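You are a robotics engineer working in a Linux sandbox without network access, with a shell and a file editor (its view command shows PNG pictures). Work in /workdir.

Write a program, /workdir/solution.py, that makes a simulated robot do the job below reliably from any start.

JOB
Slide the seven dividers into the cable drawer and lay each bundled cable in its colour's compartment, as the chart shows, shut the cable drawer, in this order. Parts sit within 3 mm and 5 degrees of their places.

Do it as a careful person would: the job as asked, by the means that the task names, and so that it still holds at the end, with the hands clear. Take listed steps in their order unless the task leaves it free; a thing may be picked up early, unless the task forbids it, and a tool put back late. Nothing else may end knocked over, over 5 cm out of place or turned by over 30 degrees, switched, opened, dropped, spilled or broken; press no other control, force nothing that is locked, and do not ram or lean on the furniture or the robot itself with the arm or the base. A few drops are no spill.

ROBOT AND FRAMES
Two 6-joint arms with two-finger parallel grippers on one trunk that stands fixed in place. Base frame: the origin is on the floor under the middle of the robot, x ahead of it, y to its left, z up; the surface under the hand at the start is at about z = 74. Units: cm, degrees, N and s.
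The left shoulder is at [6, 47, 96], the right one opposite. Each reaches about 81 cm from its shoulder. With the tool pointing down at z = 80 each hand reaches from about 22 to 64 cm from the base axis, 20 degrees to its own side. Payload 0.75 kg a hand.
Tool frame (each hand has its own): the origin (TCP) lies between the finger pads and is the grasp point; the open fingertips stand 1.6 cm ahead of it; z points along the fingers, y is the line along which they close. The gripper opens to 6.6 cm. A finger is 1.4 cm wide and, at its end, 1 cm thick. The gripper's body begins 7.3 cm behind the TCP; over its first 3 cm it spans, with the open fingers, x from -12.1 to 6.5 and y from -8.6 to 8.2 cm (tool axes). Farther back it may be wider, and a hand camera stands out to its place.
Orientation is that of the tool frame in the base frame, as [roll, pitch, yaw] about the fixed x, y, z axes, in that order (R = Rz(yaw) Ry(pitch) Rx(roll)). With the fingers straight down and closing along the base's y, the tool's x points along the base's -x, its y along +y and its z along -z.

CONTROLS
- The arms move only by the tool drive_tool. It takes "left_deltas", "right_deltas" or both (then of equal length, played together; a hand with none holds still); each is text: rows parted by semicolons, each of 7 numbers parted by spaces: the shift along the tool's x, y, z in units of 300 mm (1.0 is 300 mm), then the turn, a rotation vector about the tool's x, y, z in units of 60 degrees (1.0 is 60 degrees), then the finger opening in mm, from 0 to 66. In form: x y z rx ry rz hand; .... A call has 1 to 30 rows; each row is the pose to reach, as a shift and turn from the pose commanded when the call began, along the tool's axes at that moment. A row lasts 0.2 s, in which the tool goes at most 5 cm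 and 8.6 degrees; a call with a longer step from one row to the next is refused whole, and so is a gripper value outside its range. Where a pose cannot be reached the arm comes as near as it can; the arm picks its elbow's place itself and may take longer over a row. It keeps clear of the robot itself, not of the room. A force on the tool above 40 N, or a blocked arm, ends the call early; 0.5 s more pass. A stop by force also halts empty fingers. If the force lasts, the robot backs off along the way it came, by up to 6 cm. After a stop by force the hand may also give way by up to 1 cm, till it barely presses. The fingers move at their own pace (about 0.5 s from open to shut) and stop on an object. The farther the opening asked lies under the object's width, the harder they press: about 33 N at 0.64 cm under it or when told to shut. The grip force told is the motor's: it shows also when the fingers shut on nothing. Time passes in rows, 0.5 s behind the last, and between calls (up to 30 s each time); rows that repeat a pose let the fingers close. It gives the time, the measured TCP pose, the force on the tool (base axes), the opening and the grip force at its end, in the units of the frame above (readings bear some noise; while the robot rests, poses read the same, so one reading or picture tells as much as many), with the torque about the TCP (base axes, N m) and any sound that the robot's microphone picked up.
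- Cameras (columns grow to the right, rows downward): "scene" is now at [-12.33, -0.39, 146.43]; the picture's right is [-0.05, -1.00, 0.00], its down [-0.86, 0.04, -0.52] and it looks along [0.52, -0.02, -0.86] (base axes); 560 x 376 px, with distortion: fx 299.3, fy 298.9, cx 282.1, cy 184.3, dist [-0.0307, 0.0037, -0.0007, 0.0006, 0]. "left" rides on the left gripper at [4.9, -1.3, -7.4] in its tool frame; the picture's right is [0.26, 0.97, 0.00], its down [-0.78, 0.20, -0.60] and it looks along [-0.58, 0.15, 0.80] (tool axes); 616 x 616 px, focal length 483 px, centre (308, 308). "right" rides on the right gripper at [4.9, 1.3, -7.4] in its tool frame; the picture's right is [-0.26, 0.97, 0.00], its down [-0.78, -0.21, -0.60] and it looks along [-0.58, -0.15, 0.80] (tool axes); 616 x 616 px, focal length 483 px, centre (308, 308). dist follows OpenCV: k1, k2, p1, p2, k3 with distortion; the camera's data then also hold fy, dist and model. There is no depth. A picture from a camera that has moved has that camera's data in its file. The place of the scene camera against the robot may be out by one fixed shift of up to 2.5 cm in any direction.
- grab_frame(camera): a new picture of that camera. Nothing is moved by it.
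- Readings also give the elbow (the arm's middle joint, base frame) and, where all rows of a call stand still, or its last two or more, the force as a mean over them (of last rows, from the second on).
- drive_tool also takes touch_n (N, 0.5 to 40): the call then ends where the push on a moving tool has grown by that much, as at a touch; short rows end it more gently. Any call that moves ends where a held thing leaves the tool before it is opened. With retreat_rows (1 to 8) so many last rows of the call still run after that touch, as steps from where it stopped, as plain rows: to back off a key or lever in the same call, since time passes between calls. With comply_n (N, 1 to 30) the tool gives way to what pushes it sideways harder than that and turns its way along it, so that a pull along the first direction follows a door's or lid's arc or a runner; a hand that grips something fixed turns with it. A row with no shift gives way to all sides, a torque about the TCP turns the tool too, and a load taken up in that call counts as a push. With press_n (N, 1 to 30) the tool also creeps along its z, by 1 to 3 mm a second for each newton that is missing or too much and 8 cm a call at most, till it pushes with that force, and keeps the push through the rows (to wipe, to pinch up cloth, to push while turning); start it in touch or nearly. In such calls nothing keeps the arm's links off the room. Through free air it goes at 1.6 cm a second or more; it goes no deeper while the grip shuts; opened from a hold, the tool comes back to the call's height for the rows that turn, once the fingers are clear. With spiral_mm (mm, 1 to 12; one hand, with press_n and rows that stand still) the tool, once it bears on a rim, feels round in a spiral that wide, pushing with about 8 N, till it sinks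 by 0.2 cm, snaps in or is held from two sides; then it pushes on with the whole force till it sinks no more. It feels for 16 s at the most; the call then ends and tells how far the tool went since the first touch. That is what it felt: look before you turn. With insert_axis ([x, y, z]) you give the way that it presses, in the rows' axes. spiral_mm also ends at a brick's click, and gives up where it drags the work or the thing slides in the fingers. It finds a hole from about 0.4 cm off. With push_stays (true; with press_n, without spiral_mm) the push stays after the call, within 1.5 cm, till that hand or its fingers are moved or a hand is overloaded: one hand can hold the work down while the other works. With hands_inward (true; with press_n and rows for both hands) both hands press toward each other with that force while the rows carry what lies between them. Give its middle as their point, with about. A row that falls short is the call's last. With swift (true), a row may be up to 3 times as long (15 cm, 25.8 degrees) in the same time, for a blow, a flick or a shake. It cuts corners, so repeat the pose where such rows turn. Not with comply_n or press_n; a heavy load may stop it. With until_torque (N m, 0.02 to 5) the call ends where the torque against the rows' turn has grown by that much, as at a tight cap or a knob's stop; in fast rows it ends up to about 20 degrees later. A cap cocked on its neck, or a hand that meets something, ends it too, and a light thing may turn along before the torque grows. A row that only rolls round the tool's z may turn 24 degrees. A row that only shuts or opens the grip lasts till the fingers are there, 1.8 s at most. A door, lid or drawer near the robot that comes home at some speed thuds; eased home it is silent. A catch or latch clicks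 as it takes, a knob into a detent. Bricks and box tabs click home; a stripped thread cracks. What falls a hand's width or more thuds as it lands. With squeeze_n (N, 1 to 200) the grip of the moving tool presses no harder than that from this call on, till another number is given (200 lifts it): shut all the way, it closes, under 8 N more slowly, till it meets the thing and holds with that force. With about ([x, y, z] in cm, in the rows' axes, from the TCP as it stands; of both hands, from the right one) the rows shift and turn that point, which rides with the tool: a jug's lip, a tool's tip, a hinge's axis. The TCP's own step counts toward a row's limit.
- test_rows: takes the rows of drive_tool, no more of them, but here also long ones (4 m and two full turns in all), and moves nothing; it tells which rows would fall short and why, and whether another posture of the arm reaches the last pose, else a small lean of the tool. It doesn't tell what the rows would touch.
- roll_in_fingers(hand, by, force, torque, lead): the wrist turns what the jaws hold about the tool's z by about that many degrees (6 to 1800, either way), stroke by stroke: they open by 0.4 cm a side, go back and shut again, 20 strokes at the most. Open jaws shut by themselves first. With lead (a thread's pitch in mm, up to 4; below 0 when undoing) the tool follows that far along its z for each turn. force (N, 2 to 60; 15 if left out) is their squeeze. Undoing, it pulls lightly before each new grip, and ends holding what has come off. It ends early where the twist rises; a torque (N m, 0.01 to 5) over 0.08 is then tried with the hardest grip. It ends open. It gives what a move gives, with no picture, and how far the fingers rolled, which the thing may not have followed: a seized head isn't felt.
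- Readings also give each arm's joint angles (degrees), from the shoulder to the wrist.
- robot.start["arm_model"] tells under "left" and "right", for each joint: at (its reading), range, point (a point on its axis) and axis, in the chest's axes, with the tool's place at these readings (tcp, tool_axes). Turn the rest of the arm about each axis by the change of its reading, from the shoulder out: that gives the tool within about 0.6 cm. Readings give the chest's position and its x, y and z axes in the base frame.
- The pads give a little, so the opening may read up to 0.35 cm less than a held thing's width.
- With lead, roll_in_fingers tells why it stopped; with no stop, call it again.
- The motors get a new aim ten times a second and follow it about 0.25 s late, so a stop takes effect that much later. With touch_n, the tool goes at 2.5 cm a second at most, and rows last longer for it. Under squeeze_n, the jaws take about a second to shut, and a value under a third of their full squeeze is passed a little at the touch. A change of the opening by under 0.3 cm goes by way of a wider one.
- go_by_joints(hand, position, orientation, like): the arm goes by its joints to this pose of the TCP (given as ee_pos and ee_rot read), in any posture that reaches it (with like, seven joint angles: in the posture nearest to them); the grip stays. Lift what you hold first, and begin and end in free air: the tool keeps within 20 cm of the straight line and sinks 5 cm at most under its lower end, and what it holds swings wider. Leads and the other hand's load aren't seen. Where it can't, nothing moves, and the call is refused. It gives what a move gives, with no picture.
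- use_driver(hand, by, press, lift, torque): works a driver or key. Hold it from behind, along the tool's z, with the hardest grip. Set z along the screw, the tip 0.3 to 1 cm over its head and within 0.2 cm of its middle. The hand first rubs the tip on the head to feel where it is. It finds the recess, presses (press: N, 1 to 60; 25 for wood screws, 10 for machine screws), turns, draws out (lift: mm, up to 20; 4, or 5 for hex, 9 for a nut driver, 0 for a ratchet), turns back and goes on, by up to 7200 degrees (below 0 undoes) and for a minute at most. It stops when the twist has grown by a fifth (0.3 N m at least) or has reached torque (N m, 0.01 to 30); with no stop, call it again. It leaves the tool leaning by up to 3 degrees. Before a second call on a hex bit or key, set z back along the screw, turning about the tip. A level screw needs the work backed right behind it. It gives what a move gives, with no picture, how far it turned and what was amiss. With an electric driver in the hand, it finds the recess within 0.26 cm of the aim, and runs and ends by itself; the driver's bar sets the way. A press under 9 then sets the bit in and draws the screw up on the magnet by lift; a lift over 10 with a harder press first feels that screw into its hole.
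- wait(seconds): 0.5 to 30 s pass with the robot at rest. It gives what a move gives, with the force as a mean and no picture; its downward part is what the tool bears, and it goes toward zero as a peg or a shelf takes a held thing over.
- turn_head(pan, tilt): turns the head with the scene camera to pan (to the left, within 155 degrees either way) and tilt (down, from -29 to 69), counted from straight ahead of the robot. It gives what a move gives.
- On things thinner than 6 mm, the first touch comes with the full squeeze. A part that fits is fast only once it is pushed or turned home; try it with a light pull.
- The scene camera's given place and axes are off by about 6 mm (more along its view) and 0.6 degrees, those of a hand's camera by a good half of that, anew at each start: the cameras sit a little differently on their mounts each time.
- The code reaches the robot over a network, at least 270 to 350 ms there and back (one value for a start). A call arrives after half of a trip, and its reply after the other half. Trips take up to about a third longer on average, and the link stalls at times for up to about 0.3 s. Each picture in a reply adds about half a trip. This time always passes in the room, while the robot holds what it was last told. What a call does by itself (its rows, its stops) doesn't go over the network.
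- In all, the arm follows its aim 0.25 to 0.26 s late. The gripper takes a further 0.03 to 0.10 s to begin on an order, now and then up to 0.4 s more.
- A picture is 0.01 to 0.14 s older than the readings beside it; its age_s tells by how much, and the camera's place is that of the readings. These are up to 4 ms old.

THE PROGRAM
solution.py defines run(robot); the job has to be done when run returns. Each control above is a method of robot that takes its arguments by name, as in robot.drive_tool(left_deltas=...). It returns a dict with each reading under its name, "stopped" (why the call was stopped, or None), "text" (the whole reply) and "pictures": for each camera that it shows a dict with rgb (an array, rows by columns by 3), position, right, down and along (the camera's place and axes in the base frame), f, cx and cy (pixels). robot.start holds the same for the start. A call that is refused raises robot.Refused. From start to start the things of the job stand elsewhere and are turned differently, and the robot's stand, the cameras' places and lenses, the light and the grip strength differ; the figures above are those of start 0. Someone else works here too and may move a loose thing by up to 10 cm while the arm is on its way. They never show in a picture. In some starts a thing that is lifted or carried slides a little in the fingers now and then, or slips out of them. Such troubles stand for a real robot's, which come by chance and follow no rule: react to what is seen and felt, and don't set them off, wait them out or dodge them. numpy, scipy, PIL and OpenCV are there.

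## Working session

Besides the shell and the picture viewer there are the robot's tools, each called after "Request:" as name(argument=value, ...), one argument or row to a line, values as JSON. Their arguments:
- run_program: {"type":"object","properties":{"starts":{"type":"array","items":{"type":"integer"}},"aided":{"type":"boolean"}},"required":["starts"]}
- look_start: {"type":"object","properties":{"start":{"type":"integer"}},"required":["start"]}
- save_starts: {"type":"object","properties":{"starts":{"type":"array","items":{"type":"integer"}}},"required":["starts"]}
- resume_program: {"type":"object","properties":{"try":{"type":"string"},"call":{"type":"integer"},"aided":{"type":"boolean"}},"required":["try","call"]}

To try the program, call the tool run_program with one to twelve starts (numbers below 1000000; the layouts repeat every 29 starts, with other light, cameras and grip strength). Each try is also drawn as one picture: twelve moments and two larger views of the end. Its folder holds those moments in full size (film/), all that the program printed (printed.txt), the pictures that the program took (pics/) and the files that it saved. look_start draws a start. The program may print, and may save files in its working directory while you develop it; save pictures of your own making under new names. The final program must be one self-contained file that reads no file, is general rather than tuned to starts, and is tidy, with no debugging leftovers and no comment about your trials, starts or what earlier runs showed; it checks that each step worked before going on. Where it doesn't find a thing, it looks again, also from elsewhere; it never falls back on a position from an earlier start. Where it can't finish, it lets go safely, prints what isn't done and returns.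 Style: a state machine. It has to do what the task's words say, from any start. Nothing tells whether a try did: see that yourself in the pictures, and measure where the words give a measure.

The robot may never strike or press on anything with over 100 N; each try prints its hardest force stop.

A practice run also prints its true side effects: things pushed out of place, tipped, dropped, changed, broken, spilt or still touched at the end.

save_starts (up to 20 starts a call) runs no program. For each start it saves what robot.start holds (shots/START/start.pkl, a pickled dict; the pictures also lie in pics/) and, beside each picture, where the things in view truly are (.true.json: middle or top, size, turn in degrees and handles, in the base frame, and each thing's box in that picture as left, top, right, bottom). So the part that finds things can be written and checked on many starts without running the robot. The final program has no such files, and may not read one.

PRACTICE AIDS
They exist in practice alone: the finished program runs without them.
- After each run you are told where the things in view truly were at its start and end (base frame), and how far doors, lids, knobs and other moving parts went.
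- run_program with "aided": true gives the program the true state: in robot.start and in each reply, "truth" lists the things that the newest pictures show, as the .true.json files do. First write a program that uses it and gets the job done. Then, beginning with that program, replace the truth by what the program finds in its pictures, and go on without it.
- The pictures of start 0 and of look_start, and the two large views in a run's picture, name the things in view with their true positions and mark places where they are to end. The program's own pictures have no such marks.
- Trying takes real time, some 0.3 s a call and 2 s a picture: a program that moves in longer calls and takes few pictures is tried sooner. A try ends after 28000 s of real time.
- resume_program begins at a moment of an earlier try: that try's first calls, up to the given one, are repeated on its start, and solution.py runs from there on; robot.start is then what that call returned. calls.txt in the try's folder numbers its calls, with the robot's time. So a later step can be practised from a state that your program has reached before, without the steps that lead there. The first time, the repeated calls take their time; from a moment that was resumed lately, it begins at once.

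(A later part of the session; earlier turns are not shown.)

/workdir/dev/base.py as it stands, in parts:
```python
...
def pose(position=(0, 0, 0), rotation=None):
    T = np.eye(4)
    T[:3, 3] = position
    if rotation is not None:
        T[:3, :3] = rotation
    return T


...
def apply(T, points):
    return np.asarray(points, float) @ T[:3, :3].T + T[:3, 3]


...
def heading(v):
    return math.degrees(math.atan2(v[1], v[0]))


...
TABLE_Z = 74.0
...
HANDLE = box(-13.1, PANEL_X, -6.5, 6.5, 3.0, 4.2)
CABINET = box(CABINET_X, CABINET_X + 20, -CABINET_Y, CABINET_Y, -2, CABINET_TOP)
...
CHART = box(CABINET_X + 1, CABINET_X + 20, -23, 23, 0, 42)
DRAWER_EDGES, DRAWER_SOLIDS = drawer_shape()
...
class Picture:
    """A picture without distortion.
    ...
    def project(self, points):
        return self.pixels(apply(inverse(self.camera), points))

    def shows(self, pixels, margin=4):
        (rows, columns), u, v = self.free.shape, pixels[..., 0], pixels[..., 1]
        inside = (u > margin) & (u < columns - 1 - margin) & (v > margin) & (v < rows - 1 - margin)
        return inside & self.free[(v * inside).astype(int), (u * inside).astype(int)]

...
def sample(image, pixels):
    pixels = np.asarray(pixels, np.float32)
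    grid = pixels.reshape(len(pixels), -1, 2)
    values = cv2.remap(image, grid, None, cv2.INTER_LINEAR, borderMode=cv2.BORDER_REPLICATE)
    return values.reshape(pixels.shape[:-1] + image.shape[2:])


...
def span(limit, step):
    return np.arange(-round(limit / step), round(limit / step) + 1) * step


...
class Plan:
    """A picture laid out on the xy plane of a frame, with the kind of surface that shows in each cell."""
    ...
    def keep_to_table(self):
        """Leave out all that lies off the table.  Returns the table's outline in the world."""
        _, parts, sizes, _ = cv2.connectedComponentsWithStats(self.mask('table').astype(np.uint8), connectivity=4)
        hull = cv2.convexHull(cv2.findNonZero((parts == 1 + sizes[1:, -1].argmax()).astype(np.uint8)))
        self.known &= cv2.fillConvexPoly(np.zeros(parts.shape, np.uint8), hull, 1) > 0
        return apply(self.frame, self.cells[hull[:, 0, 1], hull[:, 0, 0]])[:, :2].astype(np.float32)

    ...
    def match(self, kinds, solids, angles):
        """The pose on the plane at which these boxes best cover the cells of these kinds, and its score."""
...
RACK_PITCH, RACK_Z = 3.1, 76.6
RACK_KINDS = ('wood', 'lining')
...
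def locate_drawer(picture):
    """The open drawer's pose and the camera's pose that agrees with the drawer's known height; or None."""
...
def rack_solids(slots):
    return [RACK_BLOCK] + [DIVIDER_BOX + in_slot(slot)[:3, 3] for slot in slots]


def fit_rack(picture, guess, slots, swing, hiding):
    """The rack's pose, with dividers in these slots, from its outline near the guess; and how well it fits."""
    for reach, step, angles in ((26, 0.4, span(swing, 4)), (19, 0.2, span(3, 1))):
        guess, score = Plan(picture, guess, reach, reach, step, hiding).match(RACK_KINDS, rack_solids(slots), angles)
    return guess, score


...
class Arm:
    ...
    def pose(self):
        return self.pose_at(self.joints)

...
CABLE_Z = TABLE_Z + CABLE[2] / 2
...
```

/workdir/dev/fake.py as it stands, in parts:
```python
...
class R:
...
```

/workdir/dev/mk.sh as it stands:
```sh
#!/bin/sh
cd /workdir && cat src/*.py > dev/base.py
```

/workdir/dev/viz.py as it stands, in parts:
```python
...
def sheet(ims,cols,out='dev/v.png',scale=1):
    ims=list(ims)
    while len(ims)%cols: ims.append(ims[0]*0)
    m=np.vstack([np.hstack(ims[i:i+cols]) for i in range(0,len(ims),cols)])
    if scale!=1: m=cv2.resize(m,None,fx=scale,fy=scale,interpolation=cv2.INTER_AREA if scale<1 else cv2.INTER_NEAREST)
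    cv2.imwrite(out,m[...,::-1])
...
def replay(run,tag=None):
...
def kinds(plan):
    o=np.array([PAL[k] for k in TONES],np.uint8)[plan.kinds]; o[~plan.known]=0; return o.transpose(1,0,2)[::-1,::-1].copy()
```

```bash
cd /workdir && cat dev/viz.py dev/t_head.py dev/ld.py dev/lg.sh; ls runs | tail -15; ls shots | head -100 | tr '\n' ' '
```

```text
from base import *
def draw(p,T,edges,solids=(),o=None,col=(0,255,0),gain=None):
    if o is None:
        o=p.rgb*(gain or min(2.5,200/np.percentile(p.rgb,90))); o[~p.free]=o[~p.free]*.8+[0,0,50]; o=np.clip(o,0,255).astype(np.uint8)
    P,_=edge_points(edges,.25); c=apply(T,P); P=P[(c[:,2]>2)&unhidden(inverse(T)[:3,3],P,[(np.eye(4),solids)])]; uv=p.pixels(apply(T,P)); uv=uv[p.shows(uv,1)]
    for u,v in uv.round().astype(int): o[v,u]=col
    return o
def sheet(ims,cols,out='dev/v.png',scale=1):
    ims=list(ims)
    while len(ims)%cols: ims.append(ims[0]*0)
    m=np.vstack([np.hstack(ims[i:i+cols]) for i in range(0,len(ims),cols)])
    if scale!=1: m=cv2.resize(m,None,fx=scale,fy=scale,interpolation=cv2.INTER_AREA if scale<1 else cv2.INTER_NEAREST)
    cv2.imwrite(out,m[...,::-1])
def hand_read(last,side): return pose(last[side+'_ee_pos'],Rotation.from_euler('xyz',last[side+'_ee_rot'],degrees=True).as_matrix())@pose([0,0,1.6])
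def q_read(last,side): return np.array(last[side+'_joint angles'])[[0,1,3,4,5,6]]*JOINT_SIGNS[side]
np.set_printoptions(precision=2,suppress=True,linewidth=170)
import pickle, glob, json, base
from PIL import Image
def load_pic(png):
    d=json.load(open(png[:-4]+'.json')); d['rgb']=np.array(Image.open(png).convert('RGB')); return Picture(d)
def replay(run,tag=None):
    files=sorted((f for f in glob.glob(f'/workdir/runs/{run}/pics/*.png') if '/000_' not in f),key=lambda f:int(f.split('/')[-1].split('_')[0])); f=open(f'/workdir/runs/{run}/dump.pkl','rb')
    def fat(x):
        if isinstance(x,tuple) and len(x)==2 and isinstance(x[0],str):
            if x[0]=='PICS': return [fat(p) for p in x[1]]
            if x[0]=='GRID': return getattr(base,x[1]) if x[1] else None
            if x[0]=='PIC':
                d=dict(x[1]); p=load_pic(files[d['index']]); sh=d.pop('shape'); d['free']=np.unpackbits(d['free'])[:sh[0]*sh[1]].reshape(sh).astype(bool); p.__dict__.update(d); p.file=files[d['index']]; return p
        return x
    while True:
        try: t,a,k=pickle.load(f)
        except EOFError: return
        if tag is None or t==tag: yield t,[fat(x) for x in a],{n:fat(x) for n,x in k.items()}
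PAL=dict(table=(200,190,160),lining=(200,100,30),wood=(140,110,60),case=(70,20,10),neutral=(255,255,255),blue=(0,80,255),green=(0,200,0),yellow=(255,255,0),pink=(255,120,220),red=(255,0,0))
def kinds(plan):
    o=np.array([PAL[k] for k in TONES],np.uint8)[plan.kinds]; o[~plan.known]=0; return o.transpose(1,0,2)[::-1,::-1].copy()
import sys; sys.path.insert(0,'/workdir/dev')
from fake import *
L=[]
base.log=lambda *a:L.append(a)
def case(s):
    st=R(s).start; p=Picture(st['pictures']['scene']); p.table=table_tone([p]); tr=truth(s%29); d=things(tr,'cable drawer')[0]['centre']; Dt=pose([d[0]+1.8,d[1],FLOOR_Z])
    hands=[(hand_read(st,x),hand_solids(6.6)) for x in ('left','right')]
    f=locate_drawer(p); ok=f is not None and np.linalg.norm((f[0]-Dt)[:3,3])<4
    if ok: D,p.camera=f
    else: D=Dt
    return p,D,D@inverse(Dt),ok,hands,tr,[(D,DRAWER_SOLIDS+[HANDLE]),(D,[CABINET,CHART])]
if __name__=='__main__':
  for s in range(1000+int(sys.argv[1]),int(sys.argv[2]),2):
    L.clear(); p,D,S,ok,hands,tr,furn=case(s); o=[] if ok else ['nodrawer']
    rack=locate_rack(p,range(7),furn); r=things(tr,'divider'); Rt=S@pose(np.mean([x['centre'] for x in r],0),turn('z',r[0]['yaw']+90))
    rs=[a[3] for a in L if a[0]=='  rack'][0]
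    if rack is None or np.linalg.norm((rack-Rt)[:2,3])>(1.5 if ok else 4) or rs<0.6: o.append(f'rack {rs:.2f} {None if rack is None else to_vector(inverse(Rt)@rack)[[0,1,5]]}')
    plan=Plan(p,pose([46,0,CABLE_Z]),27,68,0.3,furn+hands); plan.keep_to_table(); found=find_cables(plan,list(COLOURS))
    for c,t in zip(COLOURS,things(tr,'bundled cable')):
        q=apply(S,t['centre']); i=np.unravel_index(np.linalg.norm(apply(plan.frame,plan.cells)[...,:2]-q[:2],axis=2).argmin(),plan.known.shape)
        vis=plan.known[max(i[0]-10,0):i[0]+11,max(i[1]-10,0):i[1]+11].mean()
        sc=[a[4] for a in L if a[0]=='  cable' and c in found and np.allclose(a[2],found[c][:2,3])]
        e=np.linalg.norm(found[c][:2,3]-q[:2]) if c in found else np.inf
        if e>(1.8 if ok else 4) or sc[0]<0.55: o.append(f'{c} e{e:.1f} s{sc[0] if sc else 0:.2f} v{vis:.1f}')
    n=[a for a in L if a[0]=='  neutrals']
    print(s,*o,'|',np.sort(n[0][1]) if n else None,flush=True)
from fake import *
def load(run,n,start=None):
    s=int(run.split('start')[1])%29
    j=Job(R(s)); st,arms,j.room.groups,D0=pickle.load(open(f'/workdir/runs/{run}/state{n}.pkl','rb')); j.__dict__.update(st); j.uncalibrated=[]; j.arm=None if j.arm is None else j.arms[j.arm]
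    for a,d in zip(j.arms,arms): a.__dict__.update(d)
    return j
#!/bin/sh
# lg.sh run from to : condensed log
grep -v -E "^  (cable|neutrals|depth|chart|drawer|calibrated|track)|^  rack \[|^(choose|calibrate|survey|recover|leave_divider|lift_divider|carry_divider) |^    seat" /workdir/runs/$1/log.txt | sed -E 's/ +/ /g; s/\[ /[/g; s/ \]/]/g; s/array//g; s/drive_tool 0\] //; s/\(the readings.*//; s/; the commanded.*//' | cut -c1-${4:-170} | sed -n "$2,$3p"
045_start2075
045_start2082
045_start2083
046_start2062
046_start242640
046_start422424
046_start44902
046_start543769
046_start618411
046_start620212
046_start668349
046_start83093
046_start904551
046_start933702
046_start934416
0 1 10 1000 1001 1002 1003 1004 1005 1006 1007 1008 1009 1010 1011 1012 1013 1014 1015 1016 1017 1018 1019 1020 1021 1022 1023 1024 1025 1026 1027 1028 1029 1030 1031 1032 1033 1034 1035 1036 1037 1038 1039 1040 1041 1042 1043 1044 1045 1046 1047 1048 1049 1050 1051 1052 1053 1054 1055 1056 1057 1058 1059 1060 1061 1062 1063 1064 1065 1066 1067 1068 1069 1070 1071 1072 1073 1074 1075 1076 1077 1078 1079 1080 1081 1082 1083 1084 1085 1086 1087 1088 1089 1090 1091 1092 1093 1094 1095 1096 
```

```bash
cd /workdir && sh dev/mk.sh; cat > dev/t_g.py <<'E'
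import sys; sys.path.insert(0,'/workdir/dev')
from viz import *
ims=[]
for run,ks in (('046_start620212',(0,1,-1)),('046_start904551',(0,1,2))):
    P=[a[0] for t,a,k in replay(run,'scene')]
    print(run,len(P))
    for k in ks:
        p=P[k]; print(p.file,p.table); ims.append(np.clip(p.rgb,0,255).astype(np.uint8))
sheet(ims,3)
E
cd dev && python3 t_g.py; head -60 ../runs/046_start620212/log.txt | cut -c1-160
```

```text
046_start620212 74
/workdir/runs/046_start620212/pics/005_scene.png [ 5.31  0.06 -0.18]
/workdir/runs/046_start620212/pics/133_scene.png [ 5.31  0.06 -0.17]
/workdir/runs/046_start620212/pics/854_scene.png [ 5.32  0.06 -0.18]
046_start904551 19
/workdir/runs/046_start904551/pics/005_scene.png [ 5.01  0.09 -0.23]
/workdir/runs/046_start904551/pics/046_scene.png [ 5.01  0.09 -0.23]
/workdir/runs/046_start904551/pics/061_scene.png [ 5.01  0.09 -0.23]
survey 0 0
  drawer 0.60543513 [55.63 -8.96 75.03] 1532 0.9503722084367245
  depth 0.09999999999999892 0.7814116002795248
  chart 200 86 [0.11 0.07 0.26 0.17 0.36 0.09 0.13 0.28]
  rack [ 35.67 -38.77] 7.999999999999997 0.87757945
  cable white [ 33.1 -23.4] 174 0.9
  cable grey [37.9 -7.5] 6 0.88
  cable black [37.9 15.3] 66 0.83
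  cable blue [ 38.8 -14.7] 0 0.63
  cable green [29.2  8.7] 102 0.85
  cable yellow [59.5 67.2] 72 0.03
  cable pink [34.3 27. ] 48 0.04
  cable red [39.1  1.5] 24 0.68
  cable white [35.8 30.6] 66 0.48
  cable white [48.4 68.1] 24 0.32
  neutrals [[-0.2   0.2  -0.89  0.02]
 [ 0.2   0.19  0.1   0.13]] [0.9  0.88 0.83 0.48]
calibrate 4 8.3
  calibrated 6 [0.39 0.1  0.09 0.08 0.09 0.12] [-0.76  0.16 -0.29 -0.72 -0.77  3.61] [ 0.83 -1.73  0.1 ]
  calibrated 6 [0.38 0.09 0.09 0.08 0.09 0.12] [-0.76  0.17 -0.29 -0.71 -0.77  3.61] [ 0.82 -1.74  0.1 ]
calibrate 16 33.6
  calibrated 6 [0.31 0.17 0.13 0.1  0.16 0.08] [-0.39  0.34 -0.45  0.18  0.48  0.75] [ 0.14 -2.21  0.02]
  calibrated 6 [0.31 0.17 0.13 0.1  0.16 0.08] [-0.39  0.35 -0.46  0.18  0.48  0.75] [ 0.14 -2.21  0.02]
choose 29 65.2
take_divider 29 65.2
  first 0 [ 0.09  0.02  0.2  -0.1   0.06 -0.62] 345 0.95
  rack 0 [ 0.2 -0.2 -1. ] 0.71
  take 35 [ 0.07  0.05 -0.06 -0.05  0.43  0.04] 260 0.8 true None
   hand [-0.11  0.05  0.05  0.12 -0.43 -0.07]
   gap 0.29 0.4 True
lift_divider 38 87.4
carry_divider 39 89.7
     held [-0.16  0.04 -0.05  0.4  -0.93 -0.03] 175 0.99
   !! 41 drive_tool None ["right hand out of reach, approached as far as the arm can: row 8 (row 8: the arm can't take that pose from this posture; short by 1.1
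   travel off [ 55.4   8.9 122.8  67.8  -0.5 -30. ] [ 55.1   52.05  51.43 -37.54  57.18  69.48]
fit_divider 42 98.0
  track [-0.26  0.   -0.01  0.01 -0.14 -0.25] 275 0.87
  track [-0.26 -0.   -0.01  0.   -0.14 -0.26] 274 0.87
     held [ 0.08 -0.02  0.   -0.17  0.12  0.07] 171 0.96
    sight 44 [-8.44  0.04  7.15] [6.46 0.18 6.88] True true None F [-11.2 -17.    0.7]
  track [-0.03  0.   -0.02 -0.02 -0.06 -0.02] 260 0.86
     held [-0.01  0.01 -0.03  0.03 -0.4  -0.18] 168 0.94
    sight 46 [-7.42  0.42  6.77] [7.48 0.58 6.66] True true None F [-13.4 -18.2   1.5]
  track [-0.02 -0.01  0.    0.   -0.03 -0.01] 265 0.87
     held [ 0.    0.01 -0.02  0.05 -0.1  -0.06] 169 0.96
    sight 48 [-7.39  0.48  6.94] [7.51 0.57 6.85] True true None F [ 8.  11.6 -2.9]
  track [ 0.01  0.01 -0.01 -0.02 -0.01 -0.01] 258 0.85
     held [-0.    0.   -0.01  0.02 -0.11 -0.03] 170 0.97
    sight 50 [-7.28  0.33  7.06] [7.62 0.4  7.  ] True true None F [12.7 18.1 -2.6]
  track [ 0.03  0.02  0.02 -0.01 -0.03 -0.01] 252 0.85
     held [ 0.03 -0.04  0.1  -0.15  1.09  0.44] 174 0.96
    sight 52 [-7.24  0.07  6.81] [ 7.65 -0.02  6.4 ] True true None F [15.3 23.  -3.9]
  track [-0.02 -0.01 -0.04  0.03 -0.09  0.03] 246 0.88
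     held [-0.04  0.03 -0.07  0.07 -1.04 -0.39] 164 0.93
    sight 54 [-7.39  0.38  5.4 ] [7.51 0.51 5.52] True true None F [1.6 3.2 3.8]
  track [ 0.02 -0.01  0.01 -0.03 -0.06 -0.02] 239 0.91
     held [ 0.03 -0.02  0.06 -0.05  0.79  0.28] 173 0.96
    sight 56 [-7.29  0.01  5.18] [ 7.6  -0.02  4.77] True true None F [-12.1 -16.6   1.1]
     held [-0.04  0.03 -0.08  0.29 -0.25 -0.53] 177 0.99
    sight 58 [-7.43  0.42  3.74] [7.47 0.64 3.91] False true None F [-5.9 -7.1  9.1]
```

View /workdir/dev/v.png

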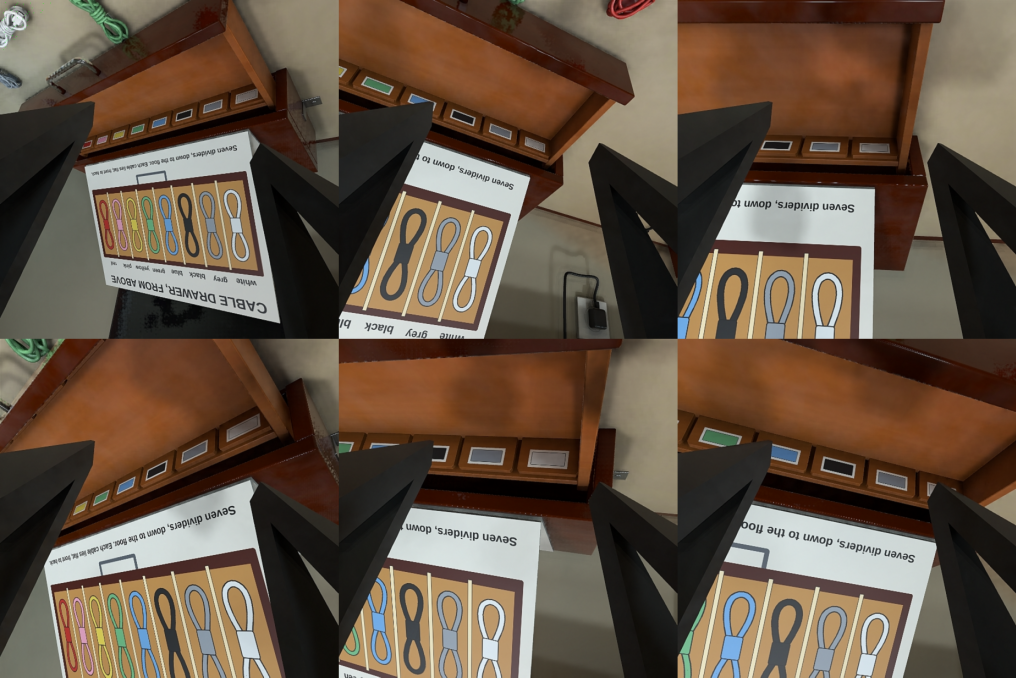

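```bash
cd /workdir && python3 dev/t_g.py >/dev/null
```

```text
(no output)
```

View /workdir/dev/v.png

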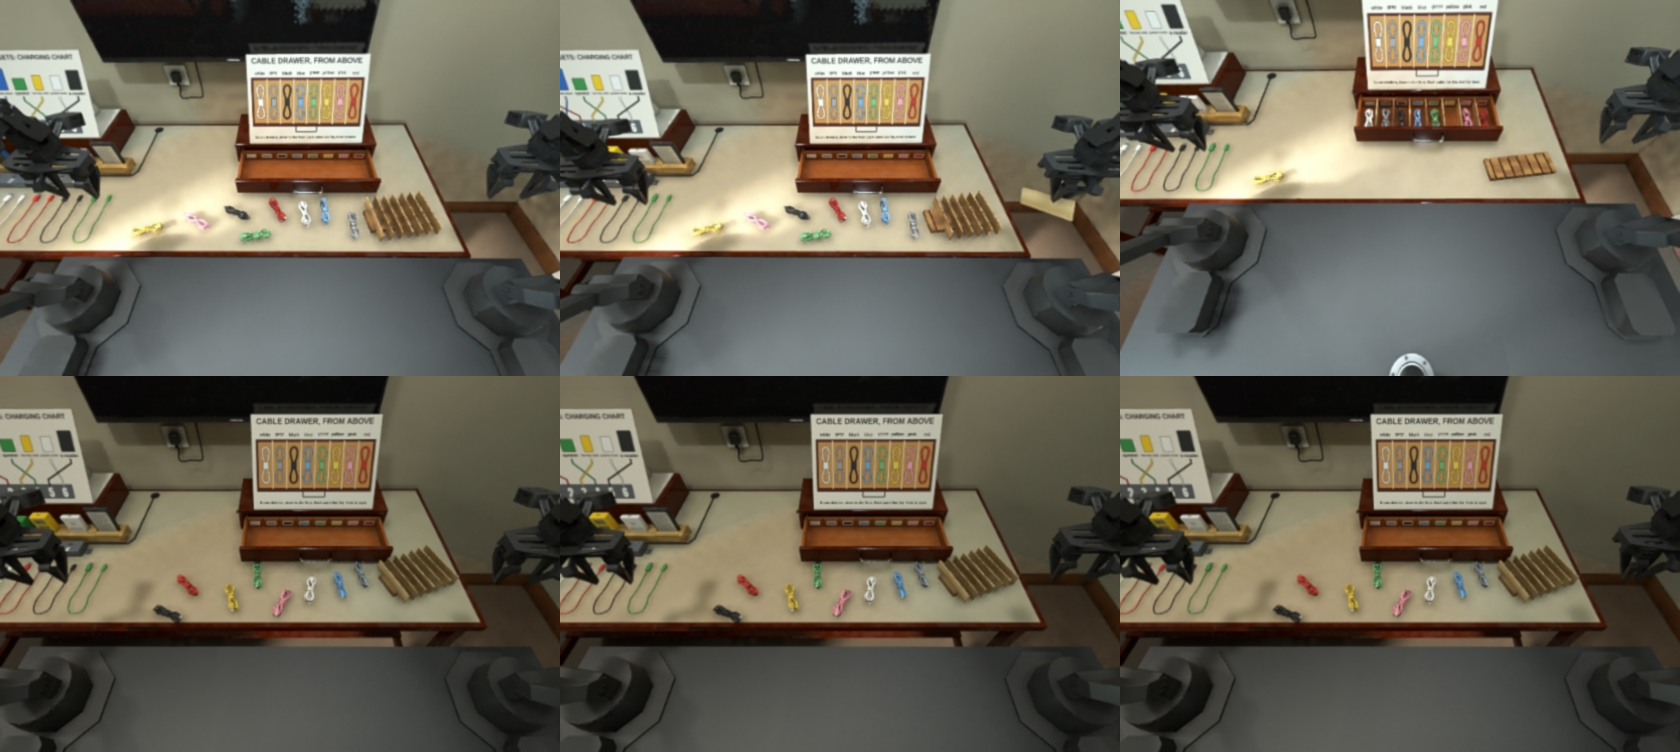

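```bash
cd /workdir && cat > dev/t_g.py <<'E'
import sys; sys.path.insert(0,'/workdir/dev')
from viz import *
ims=[]
def rgbv(plan): return np.clip(plan.rgb,0,255).astype(np.uint8).transpose(1,0,2)[::-1,::-1].copy()
for run,ks in (('046_start620212',(0,)),('046_start904551',(0,))):
    P=[a[0] for t,a,k in replay(run,'scene')]
    for k in ks:
        p=P[k]; f=locate_drawer(p); D,p.camera=f
        furn=[(D,DRAWER_SOLIDS+[HANDLE]),(D,[CABINET,CHART])]
        plan=Plan(p,pose([46,0,CABLE_Z]),27,68,0.2,furn)
        ims+= [rgbv(plan),kinds(plan)]
        if '620212' in run:
            for xy in ((31,45.7),(34.3,30.7),(28,52),(36,40),(30,20)):
                i=np.unravel_index(np.linalg.norm(apply(plan.frame,plan.cells)[...,:2]-xy,axis=2).argmin(),plan.known.shape)
                print(xy,plan.rgb[i[0]-2:i[0]+3:2,i[1]-2:i[1]+3:2].reshape(-1,3).round().tolist(), plan.tones[i], plan.table[i])
sheet(ims,2,scale=1.2)
E
python3 dev/t_g.py
```

```text
Traceback (most recent call last):
  File "/workdir/dev/t_g.py", line 8, in <module>
    p=P[k]; f=locate_drawer(p); D,p.camera=f
              ~~~~~~~~~~~~~^^^
  File "/workdir/dev/base.py", line 781, in locate_drawer
    log('  drawer', score, (picture.camera @ fit.T)[:3, 3], fit.count, fit.share)  #dbg
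    ^^^
NameError: name 'log' is not defined
```

View /workdir/dev/v.png

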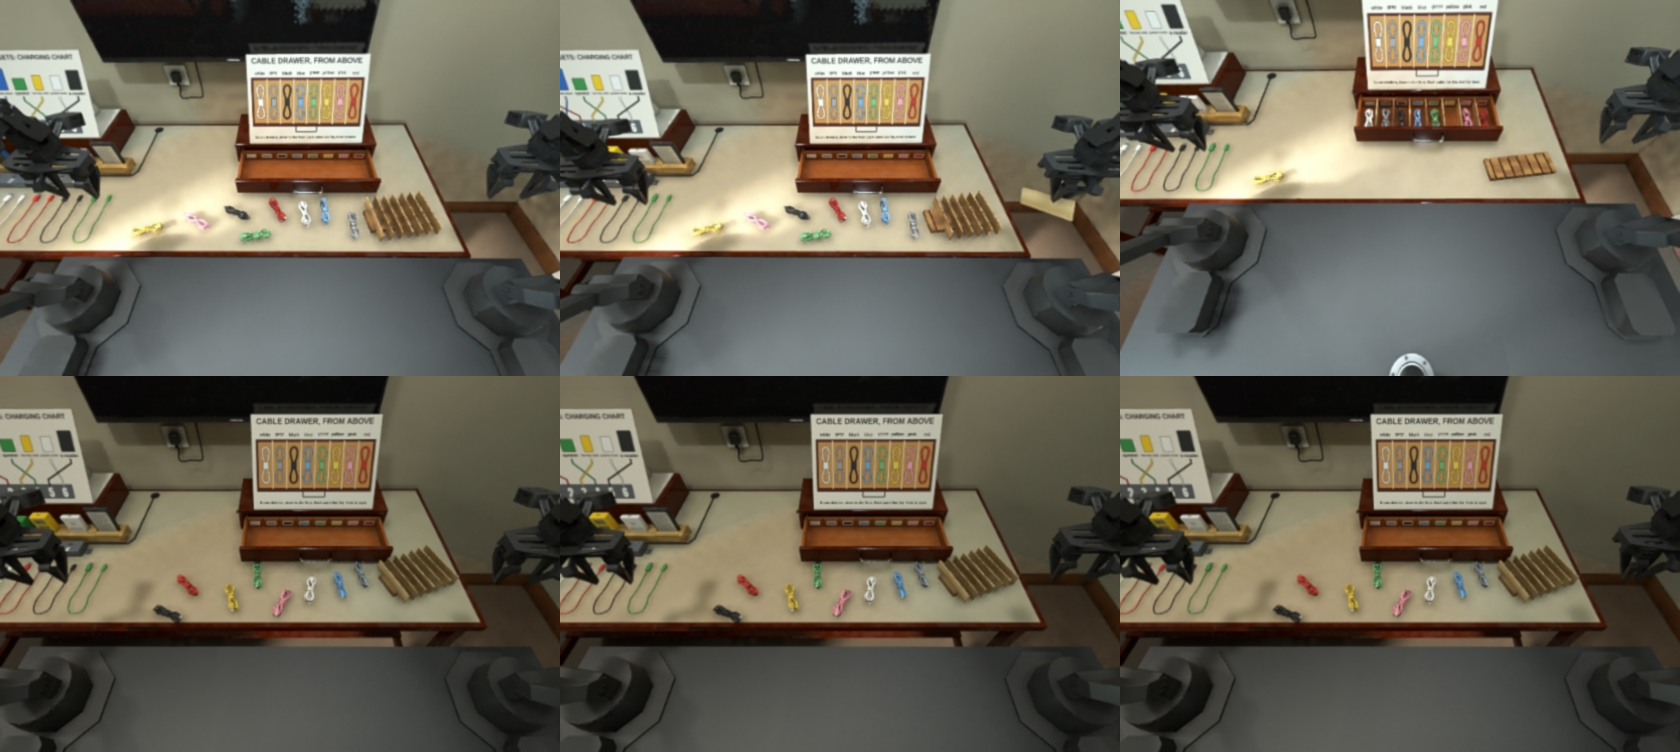

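```bash
cd /workdir && sed -i 's/^ims=\[\]/base.log=lambda *a:None\nims=[]/' dev/t_g.py && python3 dev/t_g.py
```

```text
(31, 45.7) [[225.0, 205.0, 106.0], [242.0, 225.0, 121.0], [246.0, 232.0, 132.0], [241.0, 220.0, 110.0], [246.0, 227.0, 121.0], [240.0, 226.0, 128.0], [248.0, 228.0, 115.0], [244.0, 224.0, 117.0], [231.0, 216.0, 122.0]] [ 0.08  0.02 -0.42] [ 5.19  0.05 -0.19]
(34.3, 30.7) [[252.0, 236.0, 198.0], [247.0, 228.0, 197.0], [247.0, 229.0, 210.0], [254.0, 240.0, 202.0], [252.0, 235.0, 202.0], [251.0, 232.0, 210.0], [254.0, 242.0, 203.0], [253.0, 238.0, 203.0], [252.0, 235.0, 208.0]] [0.27 0.01 0.03] [ 5.19  0.05 -0.18]
(28, 52) [[255.0, 255.0, 236.0], [255.0, 255.0, 234.0], [255.0, 255.0, 231.0], [255.0, 255.0, 235.0], [254.0, 254.0, 233.0], [254.0, 254.0, 231.0], [255.0, 255.0, 234.0], [255.0, 255.0, 232.0], [254.0, 254.0, 230.0]] [ 0.35 -0.05  0.1 ] [ 5.19  0.05 -0.19]
(36, 40) [[254.0, 245.0, 202.0], [255.0, 247.0, 204.0], [255.0, 247.0, 204.0], [254.0, 247.0, 205.0], [255.0, 249.0, 206.0], [255.0, 249.0, 206.0], [255.0, 249.0, 207.0], [255.0, 251.0, 209.0], [255.0, 251.0, 208.0]] [ 0.3  -0.03  0.01] [ 5.19  0.05 -0.19]
(30, 20) [[228.0, 215.0, 178.0], [231.0, 218.0, 180.0], [235.0, 223.0, 183.0], [230.0, 217.0, 180.0], [234.0, 222.0, 182.0], [239.0, 226.0, 185.0], [233.0, 220.0, 181.0], [237.0, 224.0, 184.0], [241.0, 229.0, 187.0]] [ 0.19 -0.01 -0.01] [ 5.19  0.06 -0.18]
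```

View /workdir/dev/v.png

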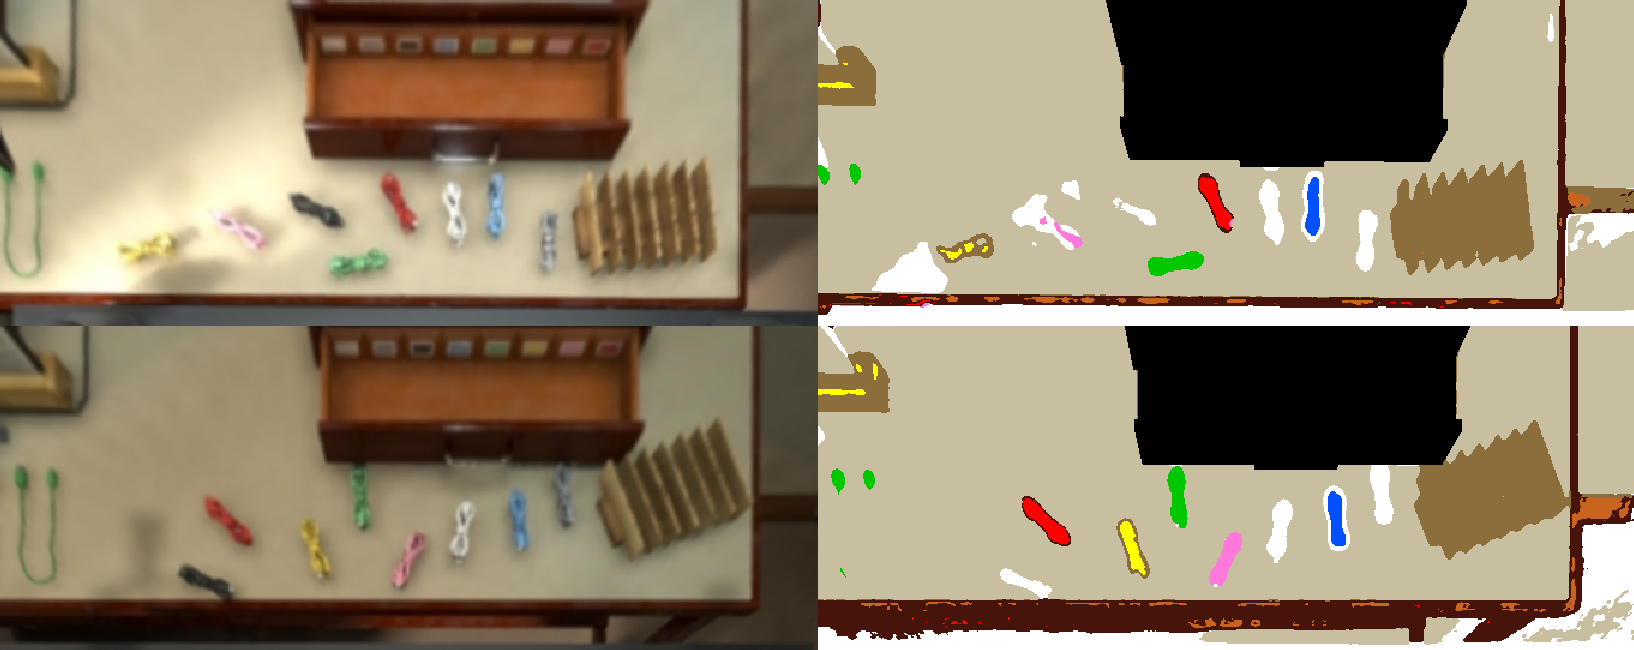

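```bash
cd /workdir && cat dev/fake.py; cat > dev/t_g.py <<'E'
import sys; sys.path.insert(0,'/workdir/dev')
from viz import *
from fake import *
base.log=lambda *a:None
P=[a[0] for t,a,k in replay('046_start904551','scene')]
p=P[0]; D,p.camera=locate_drawer(p); furn=[(D,DRAWER_SOLIDS+[HANDLE]),(D,[CABINET,CHART])]
plan=Plan(p,pose([45,0,RACK_Z]),25,70,0.6,furn); plan.keep_to_table()
r=plan.match(RACK_KINDS,rack_solids(range(7)),span(60,10)); print('rough',r[0][:2,3],heading(r[0][:3,0]),r[1])
r=fit_rack(p,r[0],range(7),48,furn); print(r[0][:2,3],heading(r[0][:3,0]),r[1])
out=[]
for s in list(range(29))+list(range(1000,1100)):
    st=R(s).start; p=Picture(st['pictures']['scene'])
    cells=np.stack(np.meshgrid(35+span(8,0.5),span(50,0.5),[TABLE_Z]),-1).reshape(-1,3); uv=p.project(cells); c=sample(p.rgb,uv)[p.shows(uv)]
    out.append((round(float((c.max(1)>250).mean()),2),round(float((c[:,1]>250).mean()),2),int(np.median(c[:,1])),s))
print(sorted(out)[::-1][:25])
E
python3 dev/t_g.py; grep -n -E "plan pink|sight|cable.*seen" runs/046_start620212/log.txt | grep -v "    sight" | head; cat src/i_cables.py | sed -n 60,134p
```

```text
from viz import *
from lay import truth,things
import pickle
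base.log=lambda *a:0
base.dump=lambda *a,**k:0
class R:
    def __init__(s,n): s.start=pickle.load(open(f'/workdir/shots/{n}/start.pkl','rb'))
def world(s,dividers=True):
    t=truth(s); d=things(t,'cable drawer')[0]['centre']; D=pose([d[0]+1.8,d[1],FLOOR_Z]); r=things(t,'divider')
    room=Room(); room.put('table',np.eye(4),[TABLE]); room.put('stand',np.eye(4),STAND); room.put('drawer',D,drawer_shape()[1]+[HANDLE,CABINET,CHART])
    RK=pose(np.mean([x['centre'] for x in r],0),turn('z',r[0]['yaw']+90)); room.put('rack',RK,[RACK_BLOCK])
    if dividers: room.put('dividers',D,divider_solids(range(7)))
    C=[pose([*c['centre'][:2],CABLE_Z],turn('z',c['yaw'])) for c in things(t,'bundled cable')]
    for i,c in enumerate(C): room.put(i,c,[CABLE_BOX])
    rb=R(s); return room,D,RK,C,[Arm(rb,x,room) for x in ('left','right')]
def fake_job(s):
    room,D,RK,C,arms=world(s); j=Job(R(s)); j.open_drawer=D; j.order=COLOURS; j.rack=RK if abs(heading(RK[:3,0]))<90 else RK@END_FOR_END; j.cables=dict(zip(COLOURS,C)); j.uncalibrated=[]
    j.table=np.float32([[D[0,3]-33,-100],[D[0,3]-33,100],[90,100],[90,-100]]); j.refresh_room(); return j
rough [ 43.2 -42.6] -10.0 0.49473974
[ 44.5  -43.13] 22.0 0.8915724
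[(0.12, 0.0, 171, 1035), (0.02, 0.0, 123, 1062), (0.01, 0.0, 189, 1031), (0.01, 0.0, 171, 1084), (0.01, 0.0, 143, 1089), (0.0, 0.0, 206, 12), (0.0, 0.0, 190, 1023), (0.0, 0.0, 185, 13), (0.0, 0.0, 182, 1032), (0.0, 0.0, 178, 24), (0.0, 0.0, 177, 1051), (0.0, 0.0, 177, 1037), (0.0, 0.0, 176, 1074), (0.0, 0.0, 175, 27), (0.0, 0.0, 172, 1080), (0.0, 0.0, 172, 1066), (0.0, 0.0, 172, 1056), (0.0, 0.0, 171, 1040), (0.0, 0.0, 170, 1045), (0.0, 0.0, 169, 3), (0.0, 0.0, 168, 1), (0.0, 0.0, 166, 25), (0.0, 0.0, 165, 1046), (0.0, 0.0, 164, 1075), (0.0, 0.0, 164, 1041)]
401:  sight white 330 [-0.3  0.2 -3. ] 0.78 true None
418:  sight black 346 [ 0.8 -0.1 -3. ] 0.74 true None
434:  sight blue 363 [0.5 0.3 0. ] 0.71 true None
449:  sight green 380 [ 0.3  0.  -3. ] 0.8 true None
466:  sight red 396 [0.2 0.  2. ] 0.76 true None
483:  sight grey 412 [ 0.1  0.2 -2. ] 0.83 true None
493:  sight grey 426 [ 0.1 -0.1  0. ] 0.83 true None
538:SETBACK find_cable the yellow cable is nowhere to be seen 461
556:  plan pink left [ 0.   -0.45] [ 0.26  0.   -0.97] 4.8 spot [34.63  0.  ]
557:  sight pink 474 [2.1 0.2 8. ] 0.4 true None


def in_compartment(index):
    """A cable's pose in the drawer's frame."""
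    return pose([0, compartment_y(index), CABLE[2] / 2])


def sight_cable(arm, guess, colour, hiding):
    """The pose of a cable that lies near the guess, as the hand's camera shows it; or None."""
    picture = arm.look()
    for picture.table in (arm.table_tone, table_tone([picture], guess[:2, 3], 8, 8)):
        cable, score = fit_cable(picture, guess, colour, hiding)
        log('  sight', colour, arm.robot.n, to_vector(inverse(guess) @ cable)[[0, 1, 5]], round(float(score), 2), 'true', true_cable(arm, cable, colour))  #dbg
        if score > 0.35 and np.linalg.norm((cable - guess)[:3, 3]) < 2.8:
            return cable
    return None


def take_cable(arm, cable, grip):
    """Close on a cable that the hand stands off from."""
    near = cable @ grip @ pose([0, 0, -1.5])
    arm.move(cable @ grip @ pose([0, 0, -4]), near, step=0.8)
    arm.settle(near, 0.7, 2)
    arm.move(cable @ grip, step=0.5, touching=True)
    log('   hand', to_vector(inverse(cable @ grip) @ arm.pose))  #dbg
    arm.grip(SHUT)
    log('   gap', arm.gap)  #dbg
    if not 1.2 < arm.gap < 3.6:
        raise Setback('the fingers missed the cable')
    arm.hold(pose(to_vector(inverse(arm.pose) @ cable @ grip)[:3] * [1, 0, 1]) @ inverse(grip), CABLE_BOX)


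def set_down(arm, let_go):
    """Lower the held cable to this pose, let go of it and rise."""
    goal = let_go @ inverse(arm.held)
    for height in (3.0, 1.2, 0.5):
        arm.move(shifted(goal, [0, 0, height]), step=0.6, touching=True)
    arm.move(goal, step=0.3, touching=True)
    log('   lowered', to_vector(inverse(let_go) @ arm.pose @ arm.held), arm.gap)  #dbg
    arm.let_go(arm.gap + LETTING_GO)
    log('   opened', arm.gap, arm.opening)  #dbg
    arm.rise(5.5)


# ------------------------------------------------------------------ sliding the drawer

OVERTRAVEL, FORCE_AT_STOP = {0.0: 3.4, TRAVEL: 1.7}, 18
AJAR, WELL_IN = 2.5, 8.6


def slide_touches(pushing, depth):
    """The places and attitudes of shut fingers for sliding the drawer, at the start and at the end, in its frame.

    They push on the front beside the handle.  They pull on the inside of the front or, from well in, on the handle,
    behind which they stand up more as it comes out."""
    if pushing:
        return [[(PANEL_X - 0.73, y, 3.8, 0, lean)] * 2 for y in (9, 15, 21) for lean in (55, 62)]
    if depth < WELL_IN:
        return [[(lean / 14 - HALF_INSIDE, y, 3.8, 0, lean)] * 2 for y in (9, 15, 21) for lean in (28, 35, 42, 48)]
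    return [[(PANEL_X - 0.6, 1.5, 2.7, yaw, lean), (PANEL_X - 0.6, 1.5, 1.8, yaw, lean - 20)]
            for lean in (42, 45, 48, 51) for yaw in (0, 15)]


def sliding(arms, drawer, start, end):
    """How the drawer can be slid between two depths: (arm, posture, first pose, last pose, shifts of retreat); or None."""
    play, retreat = (-2, [-2, 0, 1]) if end > start else (2, [2, 0, 3.5]) if start < WELL_IN else (0, [-2, 0, 4.5])
    play, retreat = play * drawer[:3, 0], drawer[:3, :3] @ retreat
    for touches, arm in itertools.product(slide_touches(end > start, start), arms):
        first, last = (drawer @ pose([x + depth, arm.sign * y, z], attitude(-arm.sign * yaw, lean))
                       for depth, (x, y, z, yaw, lean) in zip((start, end), touches))
        goals = [shifted(first, retreat + [0, 0, 1]), shifted(first, play), last, shifted(last, retreat)]
        q = arm.posture_for(goals, -0.3, gap=SHUT, ignore=('drawer',))
        if q is not None and arm.postures(shifted(last, -play)):
            return arm, q, goals[1], last, [play / 2, retreat]
    return None
```

```bash
cd /workdir && cat dev/t_v.py; sed -n 552,600p runs/046_start620212/log.txt | cut -c1-170; python3 dev/t_v.py 3 0.8 046_start620212:474,475,346; cat src/d_vision.py | sed -n 1,75p
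```

```text
import sys; sys.path.insert(0,'/workdir/dev')
from viz import *
def files(run): return sorted((f for f in glob.glob(f'/workdir/runs/{run}/pics/*.png') if '/000_' not in f),key=lambda f:int(f.split('/')[-1].split('_')[0]))
def calls(run): return [int(l.split()[0].strip(':.')) for l in open(f'/workdir/runs/{run}/calls.txt') if 'grab_frame' in l]
ims=[]
for a in sys.argv[3:]:
    run,ns=a.split(':'); F=files(run); C=calls(run)
    for n in ns.split(','):
        i=min(range(len(C)),key=lambda i:abs(C[i]-int(n))); im=np.array(Image.open(F[i]).convert('RGB')); o=np.zeros((616,616,3),np.uint8); o[:im.shape[0],:im.shape[1]]=im
        cv2.putText(o,f'{run[4:]} {C[i]}',(5,605),0,.8,(0,255,0),2); ims.append(o)
sheet(ims,int(sys.argv[1]),'/workdir/dev/v.png',float(sys.argv[2]))
  rack [ 35.94 -39.21] 5.999999999999998 0.9747863
  cable yellow [59.8 67.2] 72 0.07
choose 472 897.7
take_cable 472 897.7
  plan pink left [ 0.   -0.45] [ 0.26  0.   -0.97] 4.8 spot [34.63  0.  ]
  sight pink 474 [2.1 0.2 8. ] 0.4 true None
choose 474 904.4
take_cable 474 904.4
  plan pink left [ 0.   -0.45] [ 0.26  0.   -0.97] 4.8 spot [34.63  0.  ]
  sight pink 476 [-0.2 -0.   0. ] 0.32 true None
  sight pink 476 [-0.2 -0.   0. ] 0.32 true None
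SETBACK take_cable the pink cable is not where it was 476
recover 476 906.7
survey 479 912.5
  depth 0.09999999999999892 0.8631726065688331
  rack [ 35.94 -39.24] 5.999999999999998 0.9744844
  cable yellow [ 72.7 -35.1] 120 0.0
  cable pink [34.  26.7] 48 0.05
  depth 0.39999999999999963 0.8004192872117399
  rack [ 36.15 -39.28] 6.999999999999997 0.9703955
  cable yellow [59.8 68.1] 72 0.03
  cable pink [35.2 27.3] 48 0.06
  depth -0.10000000000000037 0.7675751222921033
  rack [ 35.72 -39.26] 6.999999999999997 0.9663687
  cable yellow [31.6 42.6] 102 0.07
  cable pink [34.3 27.3] 54 0.11
  depth 0.20000000000000034 0.8289308176100629
  rack [ 35.94 -39.21] 5.999999999999998 0.9732489
  cable yellow [59.5 67.5] 78 0.04
  cable pink [34.3 26.4] 48 0.12
find_cable 488 927.7
  track [-0.03 -0.01 -0.02 -0.07  0.1  -0.1 ] 209 1.0
  CABLE yellow right [ -7.6  -4.5 -22. ] -0.01 true None
  track [-0.09 -0.04  0.02 -0.01  0.13 -0.05] 214 0.96
  CABLE yellow right [ -7.6  -4.5 -22. ] -0.01 true None
  track [-0.01 -0.01 -0.02 -0.01 -0.01 -0.03] 253 0.98
  CABLE yellow right [-7.5  4.5 21. ] 0.0 true None
  track [ 0.02 -0.01 -0.02 -0.01  0.1  -0.13] 242 0.98
  CABLE pink right [ -7.6  -4.5 -22. ] -0.01 true None
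  track [-0.02 -0.02 -0.01 -0.02  0.01 -0.06] 254 0.98
  CABLE pink right [ -7.6  -4.5 -22. ] -0.01 true None
  track [ 0.06 -0.03 -0.01  0.01  0.23 -0.07] 227 0.95
  CABLE pink right [-7.4  4.5 22. ] 0.0 true None
SETBACK find_cable the yellow cable is nowhere to be seen 500
recover 500 944.6
survey 502 948.6
  depth 0.09999999999999892 0.8747728860936408
  rack [ 35.94 -39.24] 5.999999999999998 0.9698731
  cable yellow [31.9 42.6] 108 0.02
# ------------------------------------------------------------------ pictures and model fitting

USUAL_TABLE = np.array([5.1, 0.05, -0.18])


class Picture:
    """A picture without distortion.

    `camera` is its pose, `table` the tone that the table has in it; `free` is False where fingers hide the view."""

    def __init__(self, data):
        rgb = np.ascontiguousarray(data['rgb'])
        self.f, self.centre = float(data['f']), np.float32([data['cx'], data['cy']]) - 0.5
        if 'dist' in data:
            K = np.array([[self.f, 0, self.centre[0]], [0, data['fy'], self.centre[1]], [0, 0, 1]])
            square = np.array([[self.f, 0, self.centre[0]], [0, self.f, self.centre[1]], [0, 0, 1]])
            rgb = cv2.undistort(rgb, K, np.array(data['dist'], float), None, square)
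        self.rgb = cv2.GaussianBlur(rgb.astype(np.float32), (0, 0), 0.6)
        axes = np.array([data['right'], data['down'], data['along']]).T
        self.camera = pose(data['position'], Rotation.from_matrix(axes).as_matrix())
        self.free, self.table = np.ones(rgb.shape[:2], bool), USUAL_TABLE

    def pixels(self, points):
        """Where points given in the camera's frame fall."""
        return self.centre + self.f * points[..., :2] / np.maximum(points[..., 2:], 0.1)

    def project(self, points):
        return self.pixels(apply(inverse(self.camera), points))

    def shows(self, pixels, margin=4):
        (rows, columns), u, v = self.free.shape, pixels[..., 0], pixels[..., 1]
        inside = (u > margin) & (u < columns - 1 - margin) & (v > margin) & (v < rows - 1 - margin)
        return inside & self.free[(v * inside).astype(int), (u * inside).astype(int)]

    def on_level(self, pixels, z):
        """The points at height z that these pixels look at."""
        rays = np.concatenate([(pixels - self.centre) / self.f, np.ones_like(pixels[..., :1])], -1)
        rays = rays @ self.camera[:3, :3].T
        return self.camera[:3, 3] + rays * (z - self.camera[2, 3]) / np.minimum(rays[..., 2:], -0.02)

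    def outline_of(self, points, margin=0):
        """The pixels that a convex thing covers, given points on its edges."""
        covered, seen = np.zeros(self.free.shape, np.uint8), apply(inverse(self.camera), points)
        if (seen[:, 2] > 1).any():
            cv2.fillConvexPoly(covered, cv2.convexHull(self.pixels(seen[seen[:, 2] > 1]).round().astype(np.int32)), 1)
        return cv2.dilate(covered, np.ones((2 * margin + 1,) * 2, np.uint8)) > 0

    def mask(self, T, solids, margin=5):
        for solid in solids:
            self.free &= ~self.outline_of(apply(T, box_points(solid, 1.0)), margin)

    def mask_fingers(self, mount, gap, sides=(-1, 1)):
        hand = self.camera @ inverse(mount)
        self.free = ~np.any([self.outline_of(apply(hand, finger_points(FINGER, side, gap)), 5) for side in sides], axis=0)


def sample(image, pixels):
    pixels = np.asarray(pixels, np.float32)
    grid = pixels.reshape(len(pixels), -1, 2)
    values = cv2.remap(image, grid, None, cv2.INTER_LINEAR, borderMode=cv2.BORDER_REPLICATE)
    return values.reshape(pixels.shape[:-1] + image.shape[2:])


def edge_points(edges, spacing):
    """Points spread along the edges, and the edges' directions there."""
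    lengths = np.linalg.norm(edges[:, 1] - edges[:, 0], axis=1)
    counts = np.maximum(3, lengths / spacing).astype(int)
    which = np.repeat(np.arange(len(edges)), counts)
    part = np.concatenate([np.arange(1, n + 1) / (n + 1) for n in counts])[:, None]
    start, along = edges[which, 0], edges[which, 1] - edges[which, 0]
    return start + part * along, along / lengths[which, None]


def unhidden(eye, points, hiding):
    """Which points show from the eye, past these groups of boxes: (pose, boxes)."""
```

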